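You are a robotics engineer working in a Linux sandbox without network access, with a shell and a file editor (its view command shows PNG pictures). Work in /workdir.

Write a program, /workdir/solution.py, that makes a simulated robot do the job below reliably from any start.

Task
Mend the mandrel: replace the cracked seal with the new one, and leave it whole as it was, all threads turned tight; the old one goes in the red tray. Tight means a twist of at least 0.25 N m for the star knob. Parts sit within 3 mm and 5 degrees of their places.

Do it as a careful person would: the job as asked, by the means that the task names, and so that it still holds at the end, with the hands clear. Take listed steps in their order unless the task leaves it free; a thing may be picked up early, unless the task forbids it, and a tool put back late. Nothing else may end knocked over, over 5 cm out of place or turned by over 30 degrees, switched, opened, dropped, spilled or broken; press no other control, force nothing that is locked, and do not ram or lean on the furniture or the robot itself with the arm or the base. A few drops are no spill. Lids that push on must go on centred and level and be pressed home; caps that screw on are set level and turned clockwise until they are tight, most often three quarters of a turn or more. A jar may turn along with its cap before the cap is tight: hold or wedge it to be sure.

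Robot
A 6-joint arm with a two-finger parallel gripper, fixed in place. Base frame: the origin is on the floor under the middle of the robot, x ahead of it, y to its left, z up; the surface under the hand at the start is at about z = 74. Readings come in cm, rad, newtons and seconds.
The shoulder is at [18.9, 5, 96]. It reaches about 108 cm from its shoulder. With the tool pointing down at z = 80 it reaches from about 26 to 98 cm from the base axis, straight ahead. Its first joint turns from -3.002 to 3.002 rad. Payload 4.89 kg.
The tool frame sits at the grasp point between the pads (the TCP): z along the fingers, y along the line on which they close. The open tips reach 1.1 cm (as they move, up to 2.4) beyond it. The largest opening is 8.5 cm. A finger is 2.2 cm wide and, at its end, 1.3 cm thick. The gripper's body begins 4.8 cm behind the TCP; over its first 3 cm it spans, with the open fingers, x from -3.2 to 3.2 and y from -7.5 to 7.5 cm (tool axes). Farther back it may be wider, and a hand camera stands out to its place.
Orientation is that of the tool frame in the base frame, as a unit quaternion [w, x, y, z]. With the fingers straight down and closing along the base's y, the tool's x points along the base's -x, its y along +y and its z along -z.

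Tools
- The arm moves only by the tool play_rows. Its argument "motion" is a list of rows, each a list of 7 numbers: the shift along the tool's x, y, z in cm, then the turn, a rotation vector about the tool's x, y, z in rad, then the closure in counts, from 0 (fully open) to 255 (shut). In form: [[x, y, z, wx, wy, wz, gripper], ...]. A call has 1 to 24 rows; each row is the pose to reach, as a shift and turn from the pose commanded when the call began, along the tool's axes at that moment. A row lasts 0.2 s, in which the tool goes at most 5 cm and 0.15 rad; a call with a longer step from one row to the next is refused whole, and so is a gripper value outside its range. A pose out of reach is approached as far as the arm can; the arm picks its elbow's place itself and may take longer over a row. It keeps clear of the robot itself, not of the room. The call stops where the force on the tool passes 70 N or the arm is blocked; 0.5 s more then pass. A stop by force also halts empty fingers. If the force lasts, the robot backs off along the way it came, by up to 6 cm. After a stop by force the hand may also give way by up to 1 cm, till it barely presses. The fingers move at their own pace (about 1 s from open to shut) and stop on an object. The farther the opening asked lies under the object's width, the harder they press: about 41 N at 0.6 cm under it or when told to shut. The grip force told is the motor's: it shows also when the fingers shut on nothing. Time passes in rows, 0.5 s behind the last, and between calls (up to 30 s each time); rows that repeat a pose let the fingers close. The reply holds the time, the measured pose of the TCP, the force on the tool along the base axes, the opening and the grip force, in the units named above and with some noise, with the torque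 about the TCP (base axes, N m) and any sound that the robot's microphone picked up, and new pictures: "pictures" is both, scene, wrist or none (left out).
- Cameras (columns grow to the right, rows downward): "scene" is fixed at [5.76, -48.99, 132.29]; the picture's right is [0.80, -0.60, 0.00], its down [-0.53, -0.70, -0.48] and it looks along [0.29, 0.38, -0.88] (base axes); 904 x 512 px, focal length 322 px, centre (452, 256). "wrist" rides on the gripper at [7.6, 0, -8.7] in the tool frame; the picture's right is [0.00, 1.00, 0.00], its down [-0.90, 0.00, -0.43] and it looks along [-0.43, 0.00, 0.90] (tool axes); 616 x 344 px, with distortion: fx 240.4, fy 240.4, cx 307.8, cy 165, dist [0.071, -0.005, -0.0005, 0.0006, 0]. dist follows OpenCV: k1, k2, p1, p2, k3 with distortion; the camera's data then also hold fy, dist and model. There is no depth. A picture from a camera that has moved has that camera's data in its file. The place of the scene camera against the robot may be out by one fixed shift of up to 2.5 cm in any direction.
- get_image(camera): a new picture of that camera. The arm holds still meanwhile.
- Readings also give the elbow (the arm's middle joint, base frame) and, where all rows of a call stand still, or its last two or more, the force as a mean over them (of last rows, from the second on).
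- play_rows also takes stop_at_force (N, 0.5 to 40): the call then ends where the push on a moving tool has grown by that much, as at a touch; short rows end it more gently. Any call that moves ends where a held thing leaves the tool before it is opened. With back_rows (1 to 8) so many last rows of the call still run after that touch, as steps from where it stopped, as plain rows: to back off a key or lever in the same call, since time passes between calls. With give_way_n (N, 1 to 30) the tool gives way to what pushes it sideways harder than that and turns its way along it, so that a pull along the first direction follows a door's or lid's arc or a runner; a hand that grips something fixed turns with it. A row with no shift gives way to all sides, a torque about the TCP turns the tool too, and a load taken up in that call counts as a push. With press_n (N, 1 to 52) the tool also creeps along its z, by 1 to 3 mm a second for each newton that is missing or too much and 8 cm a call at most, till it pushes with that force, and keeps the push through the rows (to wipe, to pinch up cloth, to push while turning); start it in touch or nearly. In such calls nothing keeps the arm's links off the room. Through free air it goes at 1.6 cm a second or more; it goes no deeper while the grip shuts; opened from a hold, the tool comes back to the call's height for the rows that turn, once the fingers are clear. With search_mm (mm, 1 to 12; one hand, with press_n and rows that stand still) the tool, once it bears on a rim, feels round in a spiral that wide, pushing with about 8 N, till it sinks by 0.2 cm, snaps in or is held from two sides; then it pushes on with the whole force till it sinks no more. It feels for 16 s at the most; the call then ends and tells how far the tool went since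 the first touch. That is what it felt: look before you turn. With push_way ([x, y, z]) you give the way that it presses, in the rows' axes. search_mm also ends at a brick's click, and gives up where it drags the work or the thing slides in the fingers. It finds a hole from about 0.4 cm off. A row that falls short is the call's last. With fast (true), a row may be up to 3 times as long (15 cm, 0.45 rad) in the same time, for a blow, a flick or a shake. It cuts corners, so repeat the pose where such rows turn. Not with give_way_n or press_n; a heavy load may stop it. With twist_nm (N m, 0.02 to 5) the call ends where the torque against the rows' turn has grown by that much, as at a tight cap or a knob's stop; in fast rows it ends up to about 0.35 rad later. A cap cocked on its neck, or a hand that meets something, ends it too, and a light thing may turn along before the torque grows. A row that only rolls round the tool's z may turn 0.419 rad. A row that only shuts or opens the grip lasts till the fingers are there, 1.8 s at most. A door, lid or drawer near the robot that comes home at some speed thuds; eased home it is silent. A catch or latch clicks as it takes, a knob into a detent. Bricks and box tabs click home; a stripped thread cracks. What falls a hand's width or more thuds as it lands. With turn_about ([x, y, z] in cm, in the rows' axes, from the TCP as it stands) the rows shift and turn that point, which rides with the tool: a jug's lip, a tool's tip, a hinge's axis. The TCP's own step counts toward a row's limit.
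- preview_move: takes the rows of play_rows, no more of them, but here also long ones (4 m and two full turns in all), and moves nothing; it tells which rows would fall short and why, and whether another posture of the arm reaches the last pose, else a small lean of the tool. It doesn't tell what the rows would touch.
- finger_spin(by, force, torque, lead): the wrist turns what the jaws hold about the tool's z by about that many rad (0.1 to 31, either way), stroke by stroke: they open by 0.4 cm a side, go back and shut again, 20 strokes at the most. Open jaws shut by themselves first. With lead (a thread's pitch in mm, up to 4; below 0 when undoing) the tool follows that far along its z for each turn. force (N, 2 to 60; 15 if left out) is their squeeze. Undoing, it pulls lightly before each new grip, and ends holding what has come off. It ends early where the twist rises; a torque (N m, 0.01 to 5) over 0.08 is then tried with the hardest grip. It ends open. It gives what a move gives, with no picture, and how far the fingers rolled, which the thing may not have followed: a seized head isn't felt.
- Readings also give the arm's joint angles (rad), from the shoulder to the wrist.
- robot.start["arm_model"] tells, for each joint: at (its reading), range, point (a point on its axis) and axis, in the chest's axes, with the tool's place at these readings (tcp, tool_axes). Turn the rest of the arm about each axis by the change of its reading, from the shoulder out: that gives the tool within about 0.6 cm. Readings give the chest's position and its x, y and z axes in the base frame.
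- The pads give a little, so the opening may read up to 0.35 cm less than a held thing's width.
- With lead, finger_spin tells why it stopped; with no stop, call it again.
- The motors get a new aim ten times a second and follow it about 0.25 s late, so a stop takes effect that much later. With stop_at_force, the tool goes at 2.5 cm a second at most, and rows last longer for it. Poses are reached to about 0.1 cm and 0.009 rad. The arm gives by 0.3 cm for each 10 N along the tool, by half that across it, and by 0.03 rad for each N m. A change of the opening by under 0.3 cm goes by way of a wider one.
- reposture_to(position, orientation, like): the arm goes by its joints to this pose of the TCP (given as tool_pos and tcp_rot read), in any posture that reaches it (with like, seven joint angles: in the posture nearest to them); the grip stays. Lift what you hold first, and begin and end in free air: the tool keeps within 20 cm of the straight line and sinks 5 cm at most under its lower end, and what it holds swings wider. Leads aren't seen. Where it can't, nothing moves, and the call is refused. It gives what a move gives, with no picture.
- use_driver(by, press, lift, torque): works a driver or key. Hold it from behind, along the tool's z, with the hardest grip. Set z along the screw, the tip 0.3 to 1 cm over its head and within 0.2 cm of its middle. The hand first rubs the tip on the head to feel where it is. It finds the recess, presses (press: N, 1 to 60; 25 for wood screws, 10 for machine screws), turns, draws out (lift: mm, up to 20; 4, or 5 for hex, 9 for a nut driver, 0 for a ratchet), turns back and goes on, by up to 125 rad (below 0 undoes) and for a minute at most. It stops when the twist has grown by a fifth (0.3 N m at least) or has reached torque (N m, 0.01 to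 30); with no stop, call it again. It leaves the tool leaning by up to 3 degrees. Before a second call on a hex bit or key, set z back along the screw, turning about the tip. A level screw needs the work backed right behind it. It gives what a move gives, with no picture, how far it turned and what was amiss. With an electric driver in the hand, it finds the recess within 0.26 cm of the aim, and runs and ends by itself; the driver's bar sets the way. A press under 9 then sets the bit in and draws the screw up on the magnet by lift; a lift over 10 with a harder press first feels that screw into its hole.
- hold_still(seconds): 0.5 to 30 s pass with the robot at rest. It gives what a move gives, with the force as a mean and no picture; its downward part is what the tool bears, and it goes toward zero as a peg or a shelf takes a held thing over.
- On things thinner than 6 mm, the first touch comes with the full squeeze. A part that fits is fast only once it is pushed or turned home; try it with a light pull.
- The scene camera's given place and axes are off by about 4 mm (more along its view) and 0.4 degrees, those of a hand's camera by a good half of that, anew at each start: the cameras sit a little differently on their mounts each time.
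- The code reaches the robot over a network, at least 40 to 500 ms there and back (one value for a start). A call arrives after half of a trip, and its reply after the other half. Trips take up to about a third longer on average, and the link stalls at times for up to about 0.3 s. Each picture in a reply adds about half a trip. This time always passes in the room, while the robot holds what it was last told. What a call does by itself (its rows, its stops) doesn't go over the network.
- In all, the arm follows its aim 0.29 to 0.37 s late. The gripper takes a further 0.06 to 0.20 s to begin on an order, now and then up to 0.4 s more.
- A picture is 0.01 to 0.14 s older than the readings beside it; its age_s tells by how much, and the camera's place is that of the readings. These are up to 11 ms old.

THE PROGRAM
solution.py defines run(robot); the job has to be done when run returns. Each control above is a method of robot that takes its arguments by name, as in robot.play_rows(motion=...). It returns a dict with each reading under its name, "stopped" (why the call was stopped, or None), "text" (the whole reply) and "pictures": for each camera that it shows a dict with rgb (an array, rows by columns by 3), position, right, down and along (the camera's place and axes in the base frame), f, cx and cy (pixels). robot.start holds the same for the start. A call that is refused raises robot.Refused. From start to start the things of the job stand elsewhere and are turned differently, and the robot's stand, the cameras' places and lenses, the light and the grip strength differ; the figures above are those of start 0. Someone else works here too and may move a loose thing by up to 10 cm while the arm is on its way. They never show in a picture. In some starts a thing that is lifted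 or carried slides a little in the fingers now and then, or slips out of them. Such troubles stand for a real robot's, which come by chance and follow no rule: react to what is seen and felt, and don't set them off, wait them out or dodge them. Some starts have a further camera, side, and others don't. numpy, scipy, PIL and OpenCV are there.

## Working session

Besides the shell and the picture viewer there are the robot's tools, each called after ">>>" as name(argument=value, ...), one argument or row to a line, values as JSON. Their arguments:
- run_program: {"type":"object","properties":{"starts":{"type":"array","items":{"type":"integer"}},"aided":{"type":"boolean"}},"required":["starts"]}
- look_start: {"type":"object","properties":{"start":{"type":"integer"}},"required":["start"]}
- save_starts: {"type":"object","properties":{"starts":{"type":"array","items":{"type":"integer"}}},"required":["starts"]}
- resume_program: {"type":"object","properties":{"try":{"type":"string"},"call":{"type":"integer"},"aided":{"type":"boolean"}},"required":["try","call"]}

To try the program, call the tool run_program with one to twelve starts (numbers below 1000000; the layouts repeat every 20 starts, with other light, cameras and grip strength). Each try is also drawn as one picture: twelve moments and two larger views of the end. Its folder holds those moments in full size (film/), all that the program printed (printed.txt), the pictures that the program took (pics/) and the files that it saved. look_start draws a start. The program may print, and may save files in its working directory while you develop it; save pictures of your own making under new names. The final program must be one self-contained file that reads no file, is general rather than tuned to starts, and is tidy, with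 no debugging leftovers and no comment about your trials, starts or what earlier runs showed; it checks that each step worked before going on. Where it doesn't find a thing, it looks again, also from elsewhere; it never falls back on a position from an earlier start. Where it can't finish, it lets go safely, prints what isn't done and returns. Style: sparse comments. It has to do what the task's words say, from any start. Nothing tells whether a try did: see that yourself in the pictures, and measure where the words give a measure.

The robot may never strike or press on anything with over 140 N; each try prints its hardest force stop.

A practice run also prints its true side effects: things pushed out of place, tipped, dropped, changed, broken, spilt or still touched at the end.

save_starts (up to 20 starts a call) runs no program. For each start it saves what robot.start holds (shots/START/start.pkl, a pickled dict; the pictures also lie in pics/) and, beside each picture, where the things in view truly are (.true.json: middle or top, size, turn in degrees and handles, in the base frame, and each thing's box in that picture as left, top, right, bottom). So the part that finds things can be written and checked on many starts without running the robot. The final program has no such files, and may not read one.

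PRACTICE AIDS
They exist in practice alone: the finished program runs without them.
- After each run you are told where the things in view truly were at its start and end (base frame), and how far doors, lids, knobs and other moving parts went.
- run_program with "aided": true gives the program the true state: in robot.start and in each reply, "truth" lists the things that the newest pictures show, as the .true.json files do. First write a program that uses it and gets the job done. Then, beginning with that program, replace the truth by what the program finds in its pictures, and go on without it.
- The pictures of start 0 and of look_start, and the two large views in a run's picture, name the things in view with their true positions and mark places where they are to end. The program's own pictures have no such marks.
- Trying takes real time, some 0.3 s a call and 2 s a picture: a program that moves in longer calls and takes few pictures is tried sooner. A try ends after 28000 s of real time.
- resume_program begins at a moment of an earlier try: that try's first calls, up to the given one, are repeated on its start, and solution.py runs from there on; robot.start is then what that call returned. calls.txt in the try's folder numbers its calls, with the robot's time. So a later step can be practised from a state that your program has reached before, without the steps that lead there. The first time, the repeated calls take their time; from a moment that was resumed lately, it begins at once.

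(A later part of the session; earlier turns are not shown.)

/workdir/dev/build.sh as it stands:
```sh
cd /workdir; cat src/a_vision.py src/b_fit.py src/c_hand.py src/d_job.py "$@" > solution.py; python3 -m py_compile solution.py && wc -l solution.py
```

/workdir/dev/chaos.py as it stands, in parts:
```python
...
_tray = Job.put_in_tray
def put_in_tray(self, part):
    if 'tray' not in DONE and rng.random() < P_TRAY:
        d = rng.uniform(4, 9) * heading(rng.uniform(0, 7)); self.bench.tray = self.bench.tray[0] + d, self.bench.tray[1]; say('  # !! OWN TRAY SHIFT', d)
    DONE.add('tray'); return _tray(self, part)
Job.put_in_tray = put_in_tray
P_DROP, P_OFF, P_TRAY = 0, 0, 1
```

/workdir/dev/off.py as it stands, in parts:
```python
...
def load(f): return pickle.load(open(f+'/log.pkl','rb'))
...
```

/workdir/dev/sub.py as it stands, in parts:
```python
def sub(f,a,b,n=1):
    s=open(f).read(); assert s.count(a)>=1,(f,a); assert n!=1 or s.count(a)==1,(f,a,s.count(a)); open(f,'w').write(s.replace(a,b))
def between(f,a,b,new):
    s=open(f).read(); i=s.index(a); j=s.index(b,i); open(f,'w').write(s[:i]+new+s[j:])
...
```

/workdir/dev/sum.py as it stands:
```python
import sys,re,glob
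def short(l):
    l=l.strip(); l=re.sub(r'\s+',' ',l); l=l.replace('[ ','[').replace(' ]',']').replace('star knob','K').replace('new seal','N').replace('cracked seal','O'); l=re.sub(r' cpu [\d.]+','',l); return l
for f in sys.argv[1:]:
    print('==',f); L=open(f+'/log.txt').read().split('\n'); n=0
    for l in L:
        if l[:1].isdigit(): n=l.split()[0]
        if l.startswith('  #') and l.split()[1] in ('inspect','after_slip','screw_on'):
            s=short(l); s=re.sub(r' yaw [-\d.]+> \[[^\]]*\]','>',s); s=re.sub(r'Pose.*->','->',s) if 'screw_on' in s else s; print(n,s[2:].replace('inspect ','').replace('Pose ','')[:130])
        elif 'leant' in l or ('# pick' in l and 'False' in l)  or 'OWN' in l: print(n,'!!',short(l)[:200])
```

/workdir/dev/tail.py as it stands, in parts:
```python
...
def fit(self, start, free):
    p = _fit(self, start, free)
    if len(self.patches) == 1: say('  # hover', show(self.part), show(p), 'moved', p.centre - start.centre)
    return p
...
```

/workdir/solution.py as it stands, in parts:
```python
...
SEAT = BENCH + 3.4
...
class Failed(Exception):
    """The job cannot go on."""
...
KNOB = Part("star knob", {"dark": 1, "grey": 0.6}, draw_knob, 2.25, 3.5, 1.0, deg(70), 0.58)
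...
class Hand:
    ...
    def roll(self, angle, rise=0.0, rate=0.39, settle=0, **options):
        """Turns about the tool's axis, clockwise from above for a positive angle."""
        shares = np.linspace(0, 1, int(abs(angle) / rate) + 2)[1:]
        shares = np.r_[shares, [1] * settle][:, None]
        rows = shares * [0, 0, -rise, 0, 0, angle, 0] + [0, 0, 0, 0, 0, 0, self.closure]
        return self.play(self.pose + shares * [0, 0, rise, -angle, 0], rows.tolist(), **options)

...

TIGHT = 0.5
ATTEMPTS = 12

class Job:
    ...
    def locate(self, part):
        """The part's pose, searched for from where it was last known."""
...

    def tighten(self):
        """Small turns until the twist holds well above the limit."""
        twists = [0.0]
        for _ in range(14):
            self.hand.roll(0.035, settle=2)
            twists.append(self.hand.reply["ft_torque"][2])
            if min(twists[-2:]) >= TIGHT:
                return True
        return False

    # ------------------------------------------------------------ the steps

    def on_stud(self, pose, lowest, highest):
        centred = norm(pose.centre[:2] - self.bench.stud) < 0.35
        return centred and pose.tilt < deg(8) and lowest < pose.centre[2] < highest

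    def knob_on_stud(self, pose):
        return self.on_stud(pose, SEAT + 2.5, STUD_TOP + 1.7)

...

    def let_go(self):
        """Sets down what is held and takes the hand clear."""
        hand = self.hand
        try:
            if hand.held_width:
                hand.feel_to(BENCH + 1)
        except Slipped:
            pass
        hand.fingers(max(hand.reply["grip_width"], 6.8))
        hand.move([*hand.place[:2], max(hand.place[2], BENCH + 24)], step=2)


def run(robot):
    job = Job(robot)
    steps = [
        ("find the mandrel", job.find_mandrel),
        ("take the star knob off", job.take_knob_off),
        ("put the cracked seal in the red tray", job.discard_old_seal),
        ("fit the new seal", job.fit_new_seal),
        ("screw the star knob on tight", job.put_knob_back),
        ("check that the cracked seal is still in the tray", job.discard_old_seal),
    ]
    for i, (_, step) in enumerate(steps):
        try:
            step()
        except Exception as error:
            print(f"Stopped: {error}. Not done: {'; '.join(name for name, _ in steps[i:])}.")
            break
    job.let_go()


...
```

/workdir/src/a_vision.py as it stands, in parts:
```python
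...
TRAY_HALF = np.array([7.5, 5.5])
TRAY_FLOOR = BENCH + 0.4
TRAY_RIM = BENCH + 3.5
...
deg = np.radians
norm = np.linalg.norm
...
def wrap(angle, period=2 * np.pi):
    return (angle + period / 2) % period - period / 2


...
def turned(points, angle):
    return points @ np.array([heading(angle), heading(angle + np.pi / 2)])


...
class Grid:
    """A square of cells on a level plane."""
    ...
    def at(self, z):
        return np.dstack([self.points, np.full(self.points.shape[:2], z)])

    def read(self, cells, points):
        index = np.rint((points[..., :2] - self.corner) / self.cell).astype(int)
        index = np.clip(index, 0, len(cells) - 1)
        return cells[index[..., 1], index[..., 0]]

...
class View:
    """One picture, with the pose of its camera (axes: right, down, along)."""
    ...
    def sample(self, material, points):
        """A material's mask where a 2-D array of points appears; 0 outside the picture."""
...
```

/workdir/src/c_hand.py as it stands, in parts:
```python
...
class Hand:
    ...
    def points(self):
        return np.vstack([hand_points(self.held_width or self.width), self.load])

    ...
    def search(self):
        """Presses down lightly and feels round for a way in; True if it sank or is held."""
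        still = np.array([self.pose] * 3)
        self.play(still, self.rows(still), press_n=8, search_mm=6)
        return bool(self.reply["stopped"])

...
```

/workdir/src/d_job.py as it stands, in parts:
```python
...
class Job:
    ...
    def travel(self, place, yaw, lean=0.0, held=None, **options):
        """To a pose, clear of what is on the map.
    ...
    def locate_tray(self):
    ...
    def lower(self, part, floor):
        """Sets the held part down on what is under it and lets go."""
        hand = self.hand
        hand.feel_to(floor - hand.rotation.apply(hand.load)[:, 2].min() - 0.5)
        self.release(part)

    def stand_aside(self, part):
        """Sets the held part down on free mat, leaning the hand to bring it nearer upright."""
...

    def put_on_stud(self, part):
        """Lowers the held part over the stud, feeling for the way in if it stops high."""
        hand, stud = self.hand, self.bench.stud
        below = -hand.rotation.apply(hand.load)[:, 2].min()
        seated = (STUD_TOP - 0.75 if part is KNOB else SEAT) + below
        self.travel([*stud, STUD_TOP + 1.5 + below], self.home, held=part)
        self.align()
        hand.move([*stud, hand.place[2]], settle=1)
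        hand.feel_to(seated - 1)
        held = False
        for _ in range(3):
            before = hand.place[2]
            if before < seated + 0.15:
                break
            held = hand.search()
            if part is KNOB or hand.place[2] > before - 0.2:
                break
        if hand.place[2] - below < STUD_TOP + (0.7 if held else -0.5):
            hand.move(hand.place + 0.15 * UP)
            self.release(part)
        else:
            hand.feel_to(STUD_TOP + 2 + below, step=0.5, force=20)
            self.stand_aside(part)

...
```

```bash
cd /workdir && cat dev/sub.py && cat >> src/a_vision.py <<'E'


def track_tray(view, centre, angle):
    """The tray's pose nearest to the given one that fits a partial view, and the share of it seen."""
    grid, offsets = Grid(centre, 24, 0.4), Grid([0, 0], 10, 0.4).points
    red, mat = (view.sample(material, grid.at(TRAY_RIM)) for material in ("red", "mat"))
    fits = []
    for turn in deg(np.arange(-45, 46, 5)):
        box = np.float32((abs(turned(offsets, -angle - turn)) < TRAY_HALF).all(2))
        seen, bare = (cv2.filter2D(mask, -1, box / box.sum()) for mask in (red, mat))
        score = seen - bare - 0.006 * norm(grid.points - centre, axis=2) - 0.03 * abs(turn)
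        best = np.unravel_index(score.argmax(), score.shape)
        fits.append((score[best], (grid.points[best], angle + turn), seen[best]))
    return max(fits, key=lambda fit: fit[0])[1:]
E
cat > dev/t11.py <<'E'
exec(open('dev/off.py').read())
rng=np.random.default_rng(0); rows=[]
for f in sorted(glob.glob('runs/020_*/views.pkl')+glob.glob('runs/016_*/views.pkl')):
    V=pickle.load(open(f,'rb')); k=0
    for v in V:
        if v['who'][-1]=='put_in_tray' and v['position'][2]<95:
            t=[x for x in v['truth'] if x['name']=='tray']
            if not t: continue
            k+=1
            if k>2: break
            c=np.array(t[0]['centre'][:2]); a=deg(t[0]['yaw'])
            view=View(v['picture'],v['gains'],v['position'],Rotation.from_matrix(v['rotation']))
            R=v['rotation']; tcp=v['position']+R[:,2]*11.1+R[:,1]*3.1
            t0=time.time(); (p,b),seen=track_tray(view,tcp[:2],a+rng.uniform(-0.3,0.3)); dt=time.time()-t0
            print(f.split('/')[1],v['n'],'off',turned(tcp[:2]-c,-a),'-> err',turned(p-c,-a),'ang %.0f seen %.2f t %.2f'%(np.degrees(wrap(b-a,np.pi)),seen,dt))
E
python3 dev/t11.py
```

```text
def sub(f,a,b,n=1):
    s=open(f).read(); assert s.count(a)>=1,(f,a); assert n!=1 or s.count(a)==1,(f,a,s.count(a)); open(f,'w').write(s.replace(a,b))
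def between(f,a,b,new):
    s=open(f).read(); i=s.index(a); j=s.index(b,i); open(f,'w').write(s[:i]+new+s[j:])
A='/workdir/src/a_vision.py'; B='/workdir/src/b_fit.py'; C='/workdir/src/c_hand.py'; D='/workdir/src/d_job.py'
016_start56 192 off [ 0.   -0.23] -> err [ 0.   -0.23] ang -0 seen 0.64 t 0.25
016_start59 116 off [-0.18  0.26] -> err [ 0.01 -0.1 ] ang -3 seen 0.62 t 0.22
016_start64 194 off [-0.27 -0.2 ] -> err [-0.05 -0.54] ang -1 seen 0.62 t 0.25
016_start65 224 off [0.04 0.3 ] -> err [-0.08 -0.08] ang -2 seen 0.61 t 0.23
016_start66 136 off [-0.18  0.22] -> err [-0.34 -0.15] ang 1 seen 0.61 t 0.29
016_start68 172 off [0.16 0.15] -> err [-0.21 -0.28] ang -1 seen 0.64 t 0.30
016_start69 215 off [-0.28  0.33] -> err [-0.03 -0.18] ang -1 seen 0.62 t 0.23
016_start72 138 off [-1.35  1.32] -> err [-0.14 -0.27] ang 3 seen 0.68 t 0.29
016_start74 165 off [-0.18  0.1 ] -> err [ 0.13 -0.38] ang 1 seen 0.63 t 0.23
016_start75 174 off [0.1  0.29] -> err [ 0.11 -0.11] ang -0 seen 0.62 t 0.26
016_start77 164 off [-0.19 -0.2 ] -> err [ 0.2  -0.16] ang 1 seen 0.61 t 0.24
020_start101 115 off [-1.41 -5.99] -> err [ 0.29 -0.02] ang -2 seen 0.52 t 0.29
020_start101 117 off [-1.33 -5.96] -> err [-0.03 -0.38] ang -3 seen 0.50 t 0.29
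020_start102 116 off [ 2.16 -7.24] -> err [-0.2   0.03] ang 4 seen 0.53 t 0.24
020_start102 118 off [ 2.17 -7.13] -> err [-0.03 -0.23] ang 8 seen 0.53 t 0.23
020_start104 116 off [0.42 5.04] -> err [-0.17 -0.05] ang -1 seen 0.82 t 0.28
020_start104 118 off [-0.35 -0.21] -> err [ 0.2  -0.34] ang 2 seen 0.61 t 0.38
020_start110 119 off [-8.53 -1.89] -> err [-0.27 -0.33] ang 1 seen 0.78 t 0.24
020_start110 121 off [ 0.05 -0.1 ] -> err [ 0.05 -0.1 ] ang -2 seen 0.62 t 0.24
020_start117 120 off [ 5.17 -0.62] -> err [-0.09 -0.37] ang 2 seen 0.71 t 0.30
020_start117 122 off [-0.   -0.19] -> err [-0.   -0.19] ang -1 seen 0.64 t 0.30
020_start126 115 off [-6.97  0.54] -> err [-0.3  -0.12] ang 2 seen 0.81 t 0.24
020_start126 117 off [ 0.14 -0.1 ] -> err [-0.01 -0.47] ang 1 seen 0.62 t 0.26
020_start128 115 off [ 0.86 -7.26] -> err [-0.47  0.27] ang 5 seen 0.55 t 0.29
020_start128 117 off [ 0.87 -7.26] -> err [-0.46  0.27] ang 4 seen 0.55 t 0.29
020_start129 116 off [1.95 4.33] -> err [-0.17  0.39] ang 1 seen 0.85 t 0.27
020_start129 175 off [-0.13  0.37] -> err [ 0.13 -0.14] ang 2 seen 0.60 t 0.28
020_start139 116 off [-2.88  3.22] -> err [-0.24  0.11] ang 2 seen 0.82 t 0.27
020_start139 174 off [-0.24  0.15] -> err [-0.05 -0.21] ang 1 seen 0.63 t 0.24
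020_start141 120 off [ 2.65 -8.24] -> err [0.   0.21] ang 0 seen 0.59 t 0.26
020_start141 122 off [ 2.64 -8.27] -> err [-0.02 -0.23] ang 1 seen 0.58 t 0.26
020_start150 116 off [ 5.89 -2.62] -> err [-0.1  -0.23] ang 1 seen 0.66 t 0.34
020_start150 118 off [-0.03 -0.31] -> err [-0.03 -0.31] ang 2 seen 0.62 t 0.32
020_start155 119 off [-5.27 -6.1 ] -> err [-0.05 -0.52] ang -7 seen 0.52 t 0.28
020_start155 121 off [-5.24 -6.12] -> err [-0.41 -0.57] ang -4 seen 0.52 t 0.30
```

```bash
cd /workdir && python3 - <<'E'
exec(open('dev/sub.py').read())
between(D,"    def put_in_tray(self, part):","    def put_on_stud",'''    def put_in_tray(self, part):
        """Lowers the held part once the tray is seen to be right under it."""
        for _ in range(4):
            centre, angle = self.bench.tray
            yaw = self.home + wrap(angle + np.pi / 2 - self.home, np.pi)
            self.travel([*centre, TRAY_RIM + 2.5 + part.height], yaw, held=part, settle=1, pictures="wrist")
            self.bench.tray, seen = track_tray(self.view(), centre, angle)
            if seen < 0.2:
                break
            if norm(self.bench.tray[0] - centre) < 1:
                return self.lower(part, TRAY_FLOOR)
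        self.stand_aside(part)
        self.locate_tray()

''')
E
sed -i 's/d = rng.uniform(4, 9) \* heading/d = rng.uniform(3, 10) * heading/' dev/chaos.py; sh dev/build.sh dev/tail.py dev/chaos.py
```

```text
1250 solution.py
```

>>> run_program(
  starts=[103,105,106,107,111,112,113,114,116,118,120,122],
  aided=true,
)

```text
start 103: the program ran to its end; ended at 733 s after 281 calls; force stops 0; side effects: none; picture: runs/021_start103/film.png
truly, at the start (base frame, cm): new seal middle [52.0, -54.8, 74.9], turned 129.0 degrees; star knob middle [40.0, -46.0, 80.9], turned -180.0 degrees; cracked seal middle [40.0, -46.0, 78.3], turned -180.0 degrees; red tray top [22.2, -47.5, 74.4], turned 162.0 degrees; tray middle [22.2, -47.5, 75.7], turned 162.0 degrees
truly, at the end (base frame, cm): new seal middle [40.0, -46.0, 78.3], turned 128.0 degrees; star knob middle [40.0, -46.0, 80.9], turned -107.0 degrees; cracked seal middle [22.6, -47.2, 75.3], turned 162.0 degrees; red tray top [22.2, -47.5, 74.4], turned 162.0 degrees; tray middle [22.2, -47.5, 75.7], turned 162.0 degrees; ball valve lever middle [5.6, -81.5, 78.8], turned to 0.0 degrees (shut 90.0, open 0.0); ball valve middle [7.0, -81.0, 76.2], turned -160.0 degrees
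truly, parts that move: ball valve lever turns from 90 (shut) to 0 (open) degrees: 0 at the start, 0 to 0 on the way, 0 at the end

start 105: the program ran to its end; ended at 706 s after 285 calls; force stops 0; side effects: none; picture: runs/021_start105/film.png
truly, at the start (base frame, cm): new seal middle [63.2, -54.0, 74.9], turned 85.0 degrees; star knob middle [50.0, -51.0, 80.9], turned 180.0 degrees; cracked seal middle [50.0, -51.0, 78.3], turned 180.0 degrees; red tray top [32.1, -41.5, 74.4], turned -164.0 degrees; brass coupling middle [4.0, -84.0, 75.4], turned 150.0 degrees; ball valve lever middle [15.6, -86.5, 78.8], turned to 0.0 degrees (shut 90.0, open 0.0); ball valve middle [17.0, -86.0, 76.2], turned -160.0 degrees
truly, at the end (base frame, cm): new seal middle [50.0, -51.0, 78.3], turned 85.0 degrees; star knob middle [50.0, -51.0, 80.9], turned -157.0 degrees; cracked seal middle [32.1, -41.5, 75.3], turned -164.0 degrees; red tray top [32.1, -41.5, 74.4], turned -164.0 degrees; tray middle [32.1, -41.5, 75.7], turned -164.0 degrees
truly, parts that move: ball valve lever turns from 90 (shut) to 0 (open) degrees: 0 at the start, 0 to 0 on the way, 0 at the end

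start 106: the program ran to its end; ended at 772 s after 318 calls; force stops 0; side effects: none; picture: runs/021_start106/film.png
truly, at the start (base frame, cm): new seal middle [71.9, -64.9, 74.9], turned -151.0 degrees; star knob middle [50.0, -51.0, 80.9], turned -180.0 degrees; cracked seal middle [50.0, -51.0, 78.3], turned -180.0 degrees; red tray top [31.4, -64.5, 74.4], turned -157.0 degrees; tray middle [31.4, -64.5, 75.7], turned -157.0 degrees; ball valve lever middle [15.6, -86.5, 78.8], turned to 0.0 degrees (shut 90.0, open 0.0)
truly, at the end (base frame, cm): cracked seal middle [31.4, -64.7, 75.3], turned -157.0 degrees; red tray top [31.4, -64.5, 74.4], turned -157.0 degrees; tray middle [31.4, -64.5, 75.7], turned -157.0 degrees; ball valve middle [17.0, -86.0, 76.2], turned -160.0 degrees; brass coupling middle [4.0, -84.0, 75.4], turned 150.0 degrees
truly, parts that move: ball valve lever turns from 90 (shut) to 0 (open) degrees: 0 at the start, 0 to 0 on the way, 0 at the end

start 107: the program ran to its end; ended at 870 s after 351 calls; force stops 0; side effects: none; picture: runs/021_start107/film.png
truly, at the start (base frame, cm): new seal middle [58.6, -64.8, 74.9], turned 119.0 degrees; star knob middle [40.0, -56.0, 80.9], turned -180.0 degrees; cracked seal middle [40.0, -56.0, 78.3], turned -180.0 degrees; red tray top [21.3, -62.3, 74.4], turned 169.0 degrees; tray middle [21.3, -62.3, 75.7], turned 169.0 degrees
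truly, at the end (base frame, cm): new seal middle [40.0, -56.0, 78.3], turned 123.0 degrees; star knob middle [40.0, -56.0, 80.9], turned -92.0 degrees; cracked seal middle [21.3, -62.2, 75.3], turned 141.0 degrees; red tray top [21.3, -62.3, 74.4], turned 169.0 degrees; tray middle [21.3, -62.3, 75.7], turned 169.0 degrees; ball valve lever middle [5.6, -91.5, 78.8], turned to 0.0 degrees (shut 90.0, open 0.0); ball valve middle [7.0, -91.0, 76.2], turned -160.0 degrees; brass coupling middle [-6.0, -89.0, 75.4], turned 150.0 degrees
truly, parts that move: ball valve lever turns from 90 (shut) to 0 (open) degrees: 0 at the start, 0 to 0 on the way, 0 at the end
The cracked seal slipped out of the fingers; looking for it.
The new seal slipped out of the fingers; looking for it.

start 111: the program ran to its end; ended at 837 s after 290 calls; force stops 0; side effects: none; picture: runs/021_start111/film.png
truly, at the start (base frame, cm): new seal middle [55.7, -62.7, 74.9], turned 122.0 degrees; star knob middle [40.0, -56.0, 80.9], turned 180.0 degrees; cracked seal middle [40.0, -56.0, 78.3], turned 180.0 degrees; red tray top [20.6, -55.6, 74.4], turned -152.0 degrees
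truly, at the end (base frame, cm): new seal middle [40.0, -56.0, 78.3], turned 119.0 degrees; star knob middle [40.0, -56.0, 80.9], turned 60.0 degrees; cracked seal middle [20.5, -55.5, 75.3], turned -148.0 degrees; red tray top [20.6, -55.6, 74.4], turned -152.0 degrees; tray middle [20.6, -55.6, 75.7], turned -152.0 degrees; ball valve lever middle [5.6, -91.5, 78.8], turned to 0.0 degrees (shut 90.0, open 0.0); ball valve middle [7.0, -91.0, 76.2], turned -160.0 degrees
truly, parts that move: ball valve lever turns from 90 (shut) to 0 (open) degrees: 0 at the start, 0 to 0 on the way, 0 at the end

start 112: the program ran to its end; ended at 896 s after 342 calls; force stops 0; side effects: none; picture: runs/021_start112/film.png
truly, at the start (base frame, cm): new seal middle [38.3, -46.3, 74.9], turned -38.0 degrees; star knob middle [30.0, -56.0, 80.9], turned 180.0 degrees; cracked seal middle [30.0, -56.0, 78.3], turned 180.0 degrees; red tray top [6.6, -62.9, 74.4], turned -164.0 degrees
truly, at the end (base frame, cm): new seal middle [30.0, -56.1, 78.3], turned -39.0 degrees; star knob middle [30.0, -56.0, 80.9], turned 62.0 degrees; cracked seal middle [6.4, -62.7, 75.3], turned -157.0 degrees; red tray top [6.6, -62.9, 74.4], turned -164.0 degrees; tray middle [6.6, -62.9, 75.7], turned -164.0 degrees; ball valve lever middle [-4.4, -91.5, 78.8], turned to 0.0 degrees (shut 90.0, open 0.0); ball valve middle [-3.0, -91.0, 76.2], turned -160.0 degrees; brass coupling middle [-16.0, -89.0, 75.4], turned 150.0 degrees
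truly, parts that move: ball valve lever turns from 90 (shut) to 0 (open) degrees: 0 at the start, 0 to 0 on the way, 0 at the end
The cracked seal slipped out of the fingers; looking for it.
The new seal slipped out of the fingers; looking for it.

start 113: the program ran to its end; ended at 683 s after 279 calls; force stops 0; side effects: none; picture: runs/021_start113/film.png
truly, at the start (base frame, cm): new seal middle [43.3, -67.0, 74.9], turned -49.0 degrees; star knob middle [35.0, -56.0, 80.9], turned 180.0 degrees; cracked seal middle [35.0, -56.0, 78.3], turned 180.0 degrees; red tray top [19.2, -48.4, 74.4], turned 160.0 degrees
truly, at the end (base frame, cm): new seal middle [35.0, -56.0, 78.3], turned -50.0 degrees; star knob middle [35.0, -56.0, 80.9], turned 61.0 degrees; cracked seal middle [19.7, -47.8, 75.3], turned 160.0 degrees; red tray top [19.2, -48.4, 74.4], turned 160.0 degrees; tray middle [19.2, -48.4, 75.7], turned 160.0 degrees

start 114: the program ran to its end; ended at 726 s after 296 calls; force stops 0; side effects: none; picture: runs/021_start114/film.png
truly, at the start (base frame, cm): new seal middle [74.1, -55.4, 74.9], turned -154.0 degrees; star knob middle [50.0, -61.0, 80.9], turned -180.0 degrees; cracked seal middle [50.0, -61.0, 78.3], turned -180.0 degrees; red tray top [30.0, -65.9, 74.4], turned -168.0 degrees; tray middle [30.0, -65.9, 75.7], turned -168.0 degrees
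truly, at the end (base frame, cm): new seal middle [50.0, -61.0, 78.3], turned -151.0 degrees; star knob middle [50.0, -61.0, 80.9], turned 28.0 degrees; cracked seal middle [29.9, -66.0, 75.3], turned -163.0 degrees; red tray top [29.9, -65.9, 74.4], turned -168.0 degrees; tray middle [29.9, -65.9, 75.7], turned -168.0 degrees; ball valve lever middle [15.6, -96.5, 78.8], turned to 0.0 degrees (shut 90.0, open 0.0); ball valve middle [17.0, -96.0, 76.2], turned -160.0 degrees; brass coupling middle [4.0, -94.0, 75.4], turned 150.0 degrees; leaflet middle [64.6, -93.4, 87.3], turned -174.0 degrees
truly, parts that move: ball valve lever turns from 90 (shut) to 0 (open) degrees: 0 at the start, 0 to 0 on the way, 0 at the end
The new seal slipped out of the fingers; looking for it.

start 116: the program ran to its end; ended at 703 s after 284 calls; force stops 0; side effects: none; picture: runs/021_start116/film.png
truly, at the start (base frame, cm): new seal middle [51.7, -50.8, 74.9], turned 173.0 degrees; star knob middle [40.0, -51.0, 80.9], turned 180.0 degrees; cracked seal middle [40.0, -51.0, 78.3], turned 180.0 degrees; red tray top [17.6, -55.8, 74.4], turned 141.0 degrees; brass coupling middle [-6.0, -84.0, 75.4], turned 150.0 degrees; ball valve lever middle [5.6, -86.5, 78.8], turned to 0.0 degrees (shut 90.0, open 0.0); ball valve middle [7.0, -86.0, 76.2], turned -160.0 degrees; tray middle [17.6, -55.8, 75.7], turned 141.0 degrees
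truly, at the end (base frame, cm): new seal middle [40.0, -51.0, 78.3], turned 172.0 degrees; star knob middle [40.0, -51.0, 80.9], turned -139.0 degrees; cracked seal middle [17.5, -55.7, 75.3], turned 141.0 degrees; red tray top [17.6, -55.8, 74.4], turned 141.0 degrees; tray middle [17.6, -55.8, 75.7], turned 141.0 degrees; ball valve lever middle [5.6, -86.5, 78.8], turned to 0.0 degrees (shut 90.0, open 0.0); ball valve middle [7.0, -86.0, 76.2], turned -160.0 degrees; brass coupling middle [-6.0, -84.0, 75.4], turned 150.0 degrees
truly, parts that move: ball valve lever turns from 90 (shut) to 0 (open) degrees: 0 at the start, 0 to 0 on the way, 0 at the end

start 118: the program ran to its end; ended at 683 s after 284 calls; force stops 0; side effects: none; picture: runs/021_start118/film.png
truly, at the start (base frame, cm): new seal middle [54.3, -63.8, 74.9], turned -52.0 degrees; star knob middle [40.0, -56.0, 80.9], turned -180.0 degrees; cracked seal middle [40.0, -56.0, 78.3], turned -180.0 degrees; red tray top [17.2, -64.9, 74.4], turned 164.0 degrees; tray middle [17.2, -64.9, 75.7], turned 164.0 degrees
truly, at the end (base frame, cm): new seal middle [40.0, -56.0, 78.3], turned -54.0 degrees; star knob middle [40.0, -56.0, 80.9], turned 80.0 degrees; cracked seal middle [17.1, -64.8, 75.3], turned 164.0 degrees; red tray top [17.2, -64.9, 74.4], turned 164.0 degrees; tray middle [17.2, -64.9, 75.7], turned 164.0 degrees; ball valve lever middle [5.6, -91.5, 78.8], turned to 0.0 degrees (shut 90.0, open 0.0); ball valve middle [7.0, -91.0, 76.2], turned -160.0 degrees; brass coupling middle [-6.0, -89.0, 75.4], turned 150.0 degrees
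truly, parts that move: ball valve lever turns from 90 (shut) to 0 (open) degrees: 0 at the start, 0 to 0 on the way, 0 at the end

start 120: the program ran to its end; ended at 759 s after 304 calls; force stops 0; side effects: none; picture: runs/021_start120/film.png
truly, at the start (base frame, cm): new seal middle [53.7, -58.7, 74.9], turned -89.0 degrees; star knob middle [35.0, -51.0, 80.9], turned -180.0 degrees; cracked seal middle [35.0, -51.0, 78.3], turned -180.0 degrees; red tray top [12.3, -51.7, 74.4], turned -151.0 degrees; tray middle [12.3, -51.7, 75.7], turned -151.0 degrees; leaflet middle [54.2, -75.8, 87.3], turned 174.0 degrees
truly, at the end (base frame, cm): new seal middle [35.0, -51.0, 78.3], turned -89.0 degrees; star knob middle [35.0, -51.0, 80.9], turned 41.0 degrees; cracked seal middle [12.5, -51.3, 75.3], turned -145.0 degrees; red tray top [12.3, -51.7, 74.4], turned -151.0 degrees; tray middle [12.3, -51.7, 75.7], turned -151.0 degrees; ball valve lever middle [0.6, -86.5, 78.8], turned to 0.0 degrees (shut 90.0, open 0.0); ball valve middle [2.0, -86.0, 76.2], turned -160.0 degrees; brass coupling middle [-11.0, -84.0, 75.4], turned 150.0 degrees
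truly, parts that move: ball valve lever turns from 90 (shut) to 0 (open) degrees: 0 at the start, 0 to 0 on the way, 0 at the end
The cracked seal slipped out of the fingers; looking for it.

start 122: the program ran to its end; ended at 707 s after 283 calls; force stops 0; side effects: none; picture: runs/021_start122/film.png
truly, at the start (base frame, cm): new seal middle [48.7, -56.4, 74.9], turned 89.0 degrees; star knob middle [45.0, -46.0, 80.9], turned -180.0 degrees; cracked seal middle [45.0, -46.0, 78.3], turned -180.0 degrees; red tray top [27.5, -42.0, 74.4], turned 156.0 degrees; tray middle [27.5, -42.0, 75.7], turned 156.0 degrees
truly, at the end (base frame, cm): new seal middle [45.0, -46.0, 78.3], turned 30.0 degrees; star knob middle [45.0, -46.0, 80.9], turned 164.0 degrees; cracked seal middle [27.6, -42.2, 75.3], turned 156.0 degrees; red tray top [27.5, -42.0, 74.4], turned 156.0 degrees; tray middle [27.5, -42.0, 75.7], turned 156.0 degrees; ball valve lever middle [10.6, -81.5, 78.8], turned to 0.0 degrees (shut 90.0, open 0.0)
truly, parts that move: ball valve lever turns from 90 (shut) to 0 (open) degrees: 0 at the start, 0 to 0 on the way, 0 at the end
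```

View /workdir/runs/021_start106/film.png

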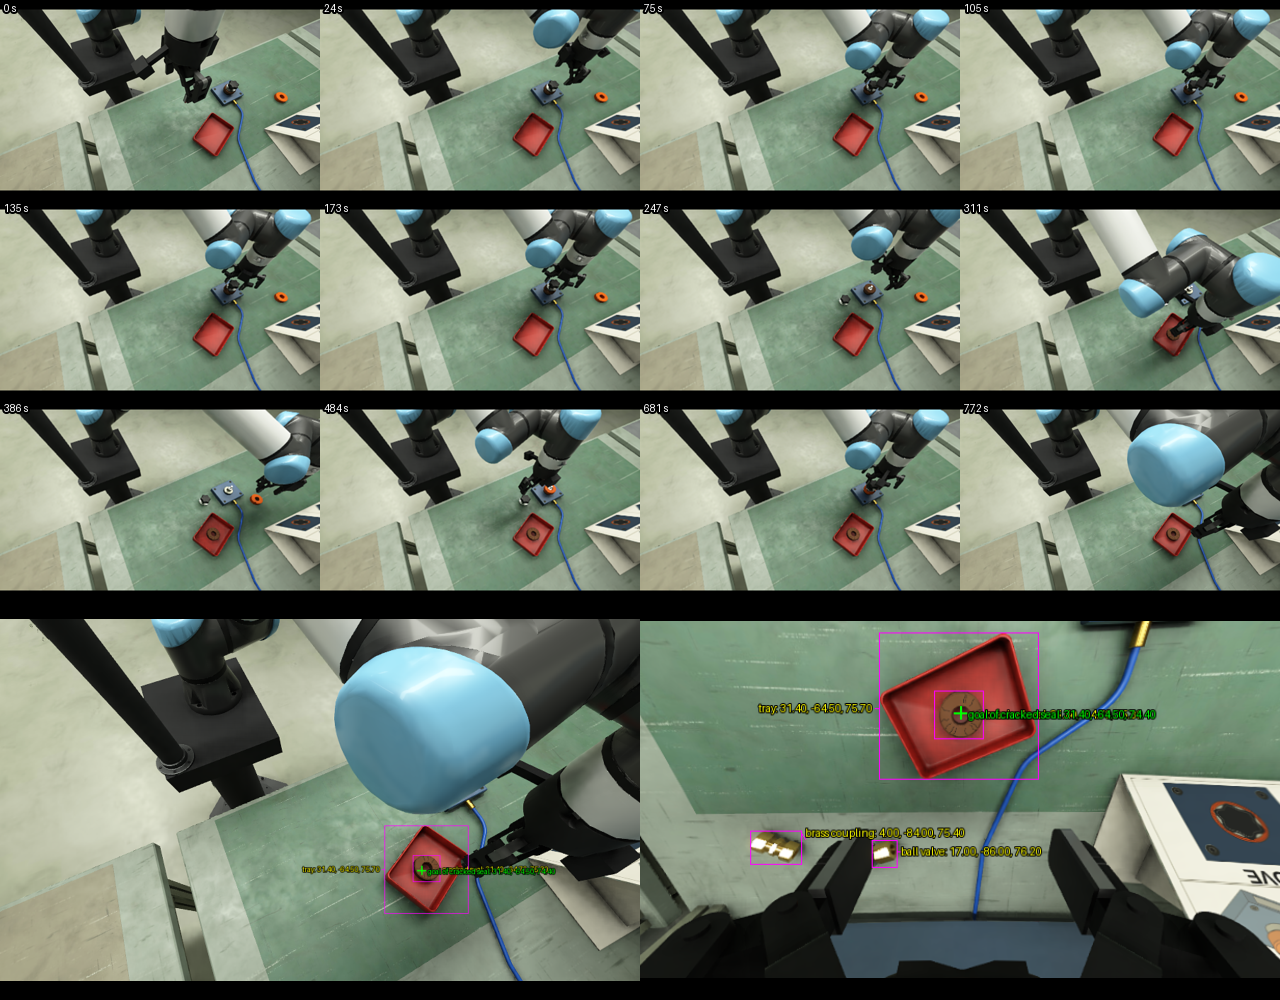

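```bash
cd /workdir && python3 dev/sum.py runs/021_start106 | cut -c1-200 | tail -30; for d in runs/021_*; do echo $d $(grep -c 'put_in_tray.put_in_tray.travel' $d/log.txt) $(grep 'tighten' $d/log.txt | grep -o 'Mz [-0-9.]*' | tr -d 'Mz' | tr '\n' ' '); done
```

```text
== runs/021_start106
25 K <[50.0, -51.0, 80.9] tilt 0> 0.58 -> [49.94 -51.1 81.12] tilt 0 spin 29 match 0.93 misfit 1.37
95 K <[37.5, -49.8, 75.7] tilt 0> 0.58 -> [37.48 -49.85 75.75] tilt 0 spin 30 match 0.92 misfit 0.39
104 O <[50.0, -51.0, 78.3] tilt 0> 0.72 -> [50.01 -50.99 78.4] tilt 0 spin 1 match 0.92 misfit 0.28
114 !! # !! OWN TRAY SHIFT [4.8 -8.28]
131 O <[31.4, -64.7, 75.3] tilt 0> 0.72 -> [31.4 -64.75 75.56] tilt 0 spin -1 match 0.92 misfit 0.24
146 N <[71.9, -64.9, 74.9] tilt 0> 0.72 -> [71.93 -64.96 74.9] tilt 0 spin 2 match 0.94 misfit 0.17
184 N <[60.3, -60.5, 74.9] tilt 0> 0.72 -> [60.33 -60.52 74.9] tilt 0 spin -1 match 0.94 misfit 0.12
208 N <[50.0, -51.0, 78.3] tilt 0> 0.72 -> [50.01 -50.95 78.56] tilt 0 spin -2 match 0.93 misfit 0.19
217 K <[37.5, -49.8, 75.7] tilt 0> 0.58 -> [37.45 -49.88 75.75] tilt 0 spin 31 match 0.93 misfit 0.35
241 K <[50.0, -51.0, 81.8] tilt 0> 0.58 -> [50. -51. 82.16] tilt 0 spin 29 match 0.96 misfit 0.80
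300 screw_on -> 13
312 O <[31.4, -64.7, 75.3] tilt 0> 0.72 -> [31.34 -64.56 75.62] tilt 0 spin 1 match 0.94 misfit 0.21
runs/021_start103 2 0.39 0.21 0.45 0.51 0.57
runs/021_start105 3 0.3 0.35 0.28 0.43 0.38 0.6 0.44 0.86 1.18
runs/021_start106 3 0.19 0.19 0.35 0.58 0.71
runs/021_start107 2 0.28 0.14 0.15 0.24 0.74 0.85
runs/021_start111 3 0.34 0.28 0.41 0.47 0.57 0.67
runs/021_start112 3 0.27 0.41 0.5 0.5
runs/021_start113 2 0.35 0.3 0.35 0.37 0.64 0.66
runs/021_start114 3 0.26 0.31 0.41 0.55 0.53
runs/021_start116 3 0.32 0.0 0.25 0.51 0.15 0.21 1.01 0.9
runs/021_start118 2 0.33 0.13 0.32 0.31 0.21 0.21 0.36 0.41 0.4 1.35 1.39
runs/021_start120 2 0.24 0.39 0.43 0.42 0.43 0.71 0.58
runs/021_start122 2 0.14 0.31 0.26 0.51 0.1 0.68 0.84
```

```bash
cd /workdir && grep -il 'crack[s ]\|strip' runs/0*/log.txt | head -0; grep -h -io 'sound[^;]*\|heard[^;]*\|microphone[^;]*' runs/0[12]*/log.txt | sort | uniq -c | sort -rn | head; for s in 116 118 105; do echo == $s; grep -B2 -A0 'tighten' runs/021_start$s/log.txt | cut -c1-260; done; for d in runs/01[3-6]_* runs/02*; do grep 'tighten' $d/log.txt | grep -o 'Mz [-0-9.]*' | tr -d 'Mz' | sort -n | tail -1; done | sort -n | tr '\n' ' '
```

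```text
== 116
257 grip_knob.fingers.roll t 654.3 p [40.0, -50.97, 82.63] yaw -150 lean 0 F [-0.17, 0.22, 0.42] Mz -0.01 w 4.12
258 put_knob_back.screw_on.roll t 657.0 p [40.0, -50.98, 82.6] yaw 142 lean 0 F [0.3, 1.5, 2.1] Mz -0.36 w 4.12 stopped in row 11: the torque grew by the amount asked; the commanded pose is now the measured one
259 screw_on.tighten.roll t 658.4 p [39.99, -50.98, 82.6] yaw 142 lean -0 F [-0.38, -0.2, 0.92] Mz 0.32 w 4.12
260 screw_on.tighten.roll t 659.8 p [40.0, -50.98, 82.6] yaw 140 lean 0 F [0.22, -0.02, 0.63] Mz 0.0 w 4.17
261 screw_on.tighten.roll t 661.1 p [40.0, -50.99, 82.59] yaw 138 lean 0 F [0.17, -0.28, 0.51] Mz 0.25 w 4.17
262 screw_on.tighten.roll t 662.4 p [40.0, -50.99, 82.58] yaw 136 lean 0 F [0.01, -0.24, 0.64] Mz 0.51 w 4.17
263 screw_on.tighten.roll t 663.8 p [40.0, -50.99, 82.58] yaw 134 lean 0 F [-0.24, -0.27, 0.66] Mz 0.15 w 4.17
264 screw_on.tighten.roll t 665.2 p [40.0, -50.99, 82.57] yaw 132 lean 0 F [-0.47, -0.09, 0.5] Mz 0.21 w 4.17
265 screw_on.tighten.roll t 666.5 p [40.0, -50.99, 82.56] yaw 131 lean 0 F [-0.5, -0.51, 0.23] Mz 1.01 w 4.2
266 screw_on.tighten.roll t 667.8 p [40.0, -50.99, 82.55] yaw 129 lean 0 F [-0.6, -0.16, -0.01] Mz 0.9 w 4.2
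== 118
254 grip_knob.fingers.roll t 634.6 p [40.0, -55.95, 82.63] yaw 150 lean -0 F [-0.94, -2.25, 0.41] Mz 0.03 w 4.15
255 put_knob_back.screw_on.roll t 636.1 p [39.99, -55.96, 82.63] yaw 127 lean -0 F [-2.4, -3.5, 0.2] Mz -0.29 w 4.15 stopped in row 5: the torque grew by the amount asked; the commanded pose is now the measured one
256 screw_on.tighten.roll t 637.3 p [39.99, -55.96, 82.62] yaw 126 lean 0 F [-0.17, -0.33, 0.71] Mz 0.33 w 4.15
257 screw_on.tighten.roll t 638.6 p [39.99, -55.96, 82.62] yaw 125 lean -0 F [-0.2, -0.5, 0.74] Mz 0.13 w 4.15
258 screw_on.tighten.roll t 639.8 p [39.99, -55.96, 82.62] yaw 123 lean -0 F [0.03, -0.01, 0.42] Mz 0.32 w 4.12
259 screw_on.tighten.roll t 641.1 p [39.99, -55.96, 82.61] yaw 121 lean 0 F [-0.38, -0.09, 0.75] Mz 0.31 w 4.16
260 screw_on.tighten.roll t 642.3 p [39.99, -55.96, 82.61] yaw 119 lean -0 F [-0.32, -0.39, 0.76] Mz 0.21 w 4.16
261 screw_on.tighten.roll t 643.6 p [39.99, -55.96, 82.6] yaw 117 lean 0 F [-0.33, -0.24, 0.61] Mz 0.21 w 4.16
262 screw_on.tighten.roll t 644.9 p [39.99, -55.96, 82.59] yaw 115 lean -0 F [-0.22, 0.08, 0.69] Mz 0.36 w 4.16
263 screw_on.tighten.roll t 646.1 p [39.99, -55.96, 82.59] yaw 113 lean 0 F [-0.44, -0.21, 0.56] Mz 0.41 w 4.2
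264 screw_on.tighten.roll t 647.5 p [39.99, -55.96, 82.59] yaw 112 lean 0 F [-0.53, -0.69, 0.0] Mz 0.4 w 4.2
265 screw_on.tighten.roll t 648.8 p [39.99, -55.97, 82.58] yaw 110 lean 0 F [-0.51, 0.18, 0.7] Mz 1.35 w 4.2
266 screw_on.tighten.roll t 650.0 p [39.99, -55.97, 82.58] yaw 108 lean 0 F [-0.9, -0.84, 0.21] Mz 1.39 w 4.2
== 105
257 grip_knob.fingers.roll t 658.2 p [49.97, -51.08, 82.42] yaw -151 lean -0 F [0.04, 0.09, 0.7] Mz -0.02 w 4.17
258 put_knob_back.screw_on.roll t 659.8 p [49.96, -51.05, 82.41] yaw -173 lean -0 F [0.7, -1.9, -0.2] Mz -0.35 w 4.17 stopped in row 5: the torque grew by the amount asked; the commanded pose is now the measured one
259 screw_on.tighten.roll t 661.1 p [49.96, -51.05, 82.41] yaw -174 lean -0 F [-0.11, -0.36, 0.95] Mz 0.3 w 4.17
260 screw_on.tighten.roll t 662.4 p [49.96, -51.05, 82.41] yaw -176 lean 0 F [-0.2, 0.09, 0.87] Mz 0.35 w 4.17
261 screw_on.tighten.roll t 663.7 p [49.96, -51.05, 82.41] yaw -177 lean 0 F [-0.21, -0.29, 0.65] Mz 0.28 w 4.14
262 screw_on.tighten.roll t 665.1 p [49.96, -51.05, 82.4] yaw -179 lean -0 F [0.05, -0.03, 0.51] Mz 0.43 w 4.14
263 screw_on.tighten.roll t 666.4 p [49.96, -51.05, 82.4] yaw 179 lean -0 F [-0.41, -0.01, 0.93] Mz 0.38 w 4.16
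264 screw_on.tighten.roll t 667.7 p [49.96, -51.05, 82.39] yaw 177 lean -0 F [-0.58, 0.07, 0.79] Mz 0.6 w 4.16
265 screw_on.tighten.roll t 669.1 p [49.96, -51.04, 82.38] yaw 175 lean 0 F [-0.41, -0.63, 0.82] Mz 0.44 w 4.16
266 screw_on.tighten.roll t 670.4 p [49.96, -51.04, 82.37] yaw 173 lean -0 F [-0.68, -0.19, 0.97] Mz 0.86 w 4.16
267 screw_on.tighten.roll t 671.7 p [49.97, -51.04, 82.36] yaw 171 lean -0 F [-0.5, -0.34, 0.6] Mz 1.18 w 4.22
 0.5  0.51  0.55  0.55  0.57  0.57  0.57  0.58  0.6  0.61  0.63  0.64  0.65  0.66  0.66  0.67  0.67  0.68  0.68  0.68  0.69  0.71  0.71  0.73  0.74  0.75  0.76  0.77  0.77  0.78  0.78  0.8  0.8  0.8  0.8  0.82  0.83  0.84  0.84  0.84  0.85  0.85  0.86  0.87  0.87  0.9  0.91  0.95  0.99  1.0  1.01  1.02  1.03  1.04  1.09  1.09  1.18  1.19  1.39 
```

```bash
cd /workdir && grep -h -io '.\{0,30\}thud.\{0,30\}\|.\{0,30\}crack[^e].\{0,30\}\|.\{0,30\}click.\{0,30\}' runs/0[12]*/log.txt | sed 's/[0-9.-]\+//g' | sort | uniq -c | sort -rn | head -5; python3 - <<'E'
import glob,re,numpy as np
S=[]
for f in glob.glob('/workdir/runs/01[3-6]_*/log.txt')+glob.glob('/workdir/runs/02*/log.txt'):
    m=[float(re.search(r'Mz (\S+)',l).group(1)) for l in open(f) if 'tighten.roll' in l]
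    if m: S.append(m)
print(len(S),np.bincount([len(s) for s in S]))
for i in range(12):
    v=[s[i] for s in S if len(s)>i]
    if v: print(i,len(v),np.round(np.quantile(v,[0,.25,.5,.75,1]),2))
for s in sorted(S,key=len)[:8]: print(s)
E
```

```text
59 [ 0  0  0  0  3 11 15 14  9  5  1  1]
0 59 [0.06 0.21 0.26 0.32 0.39]
1 59 [-0.02  0.22  0.29  0.36  0.47]
2 59 [0.05 0.3  0.38 0.44 0.57]
3 59 [-0.01  0.3   0.42  0.51  0.63]
4 56 [0.01 0.38 0.5  0.64 0.77]
5 45 [0.13 0.48 0.66 0.77 0.87]
6 30 [0.08 0.53 0.69 0.86 1.04]
7 16 [0.27 0.64 0.84 1.   1.09]
8 7 [0.4  0.66 0.8  1.14 1.19]
9 2 [0.57 0.76 0.96 1.16 1.35]
10 1 [1.39 1.39 1.39 1.39 1.39]
[0.37, 0.44, 0.52, 0.57]
[0.22, 0.43, 0.57, 0.5]
[0.27, 0.41, 0.5, 0.5]
[0.33, 0.26, 0.47, 0.51, 0.65]
[0.35, 0.23, 0.27, 0.6, 0.53]
[0.28, 0.3, 0.43, 0.56, 0.68]
[0.29, 0.28, 0.32, 0.58, 0.5]
[0.25, 0.24, 0.46, 0.59, 0.74]
```

```bash
cd /workdir && for d in runs/01[56]_* runs/02*; do grep -m1 '# inspect star knob' $d/log.txt | sed 's/.*Pose \[//; s/\].*//' | awk '{print $3}'; done | sort -n | tr '\n' ' '; python3 - <<'E'
exec(open('/workdir/dev/sub.py').read())
sub(D,"TIGHT = 0.5\n","TIGHT = 0.4  # N m, with a margin over what is asked\n")
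between(D,"    def tighten(self):","    # ------------------------------------------------------------ the steps",'''    def tighten(self):
        """Small turns until two readings show the twist."""
        readings = 0
        for _ in range(12):
            self.hand.roll(0.035, settle=2)
            readings += self.hand.reply["ft_torque"][2] >= TIGHT
            if readings == 2:
                return True
        return False

''')
sub(D,'''    def let_go(self):''','''    def check_mandrel(self):
        if not self.on_stud(self.locate(KNOB), SEAT + 3, SEAT + 4.3):
            raise Failed("the star knob does not sit on the seal")

    def let_go(self):''')
sub(D,'''job.discard_old_seal),
    ]''','''job.discard_old_seal),
        ("check the mandrel", job.check_mandrel),
    ]''')
E
sh dev/build.sh && python3 -m pyflakes solution.py 2>&1 | head; awk 'length>120' solution.py | wc -l; sh dev/build.sh dev/tail.py
```

```text
80.32 80.38 80.44 80.49 80.56 80.58 80.63 80.68 80.68 80.73 80.73 80.73 80.76 80.77 80.78 80.8 80.8 80.81 80.81 80.82 80.83 80.85 80.85 80.85 80.86 80.86 80.87 80.88 80.88 80.89 80.9 80.9 80.94 80.95 80.96 80.98 80.98 80.98 80.99 81. 81.01 81.01 81.06 81.06 81.06 81.12 81.14 81.16 1171 solution.py
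python3.13: No module named pyflakes
0
1224 solution.py
```

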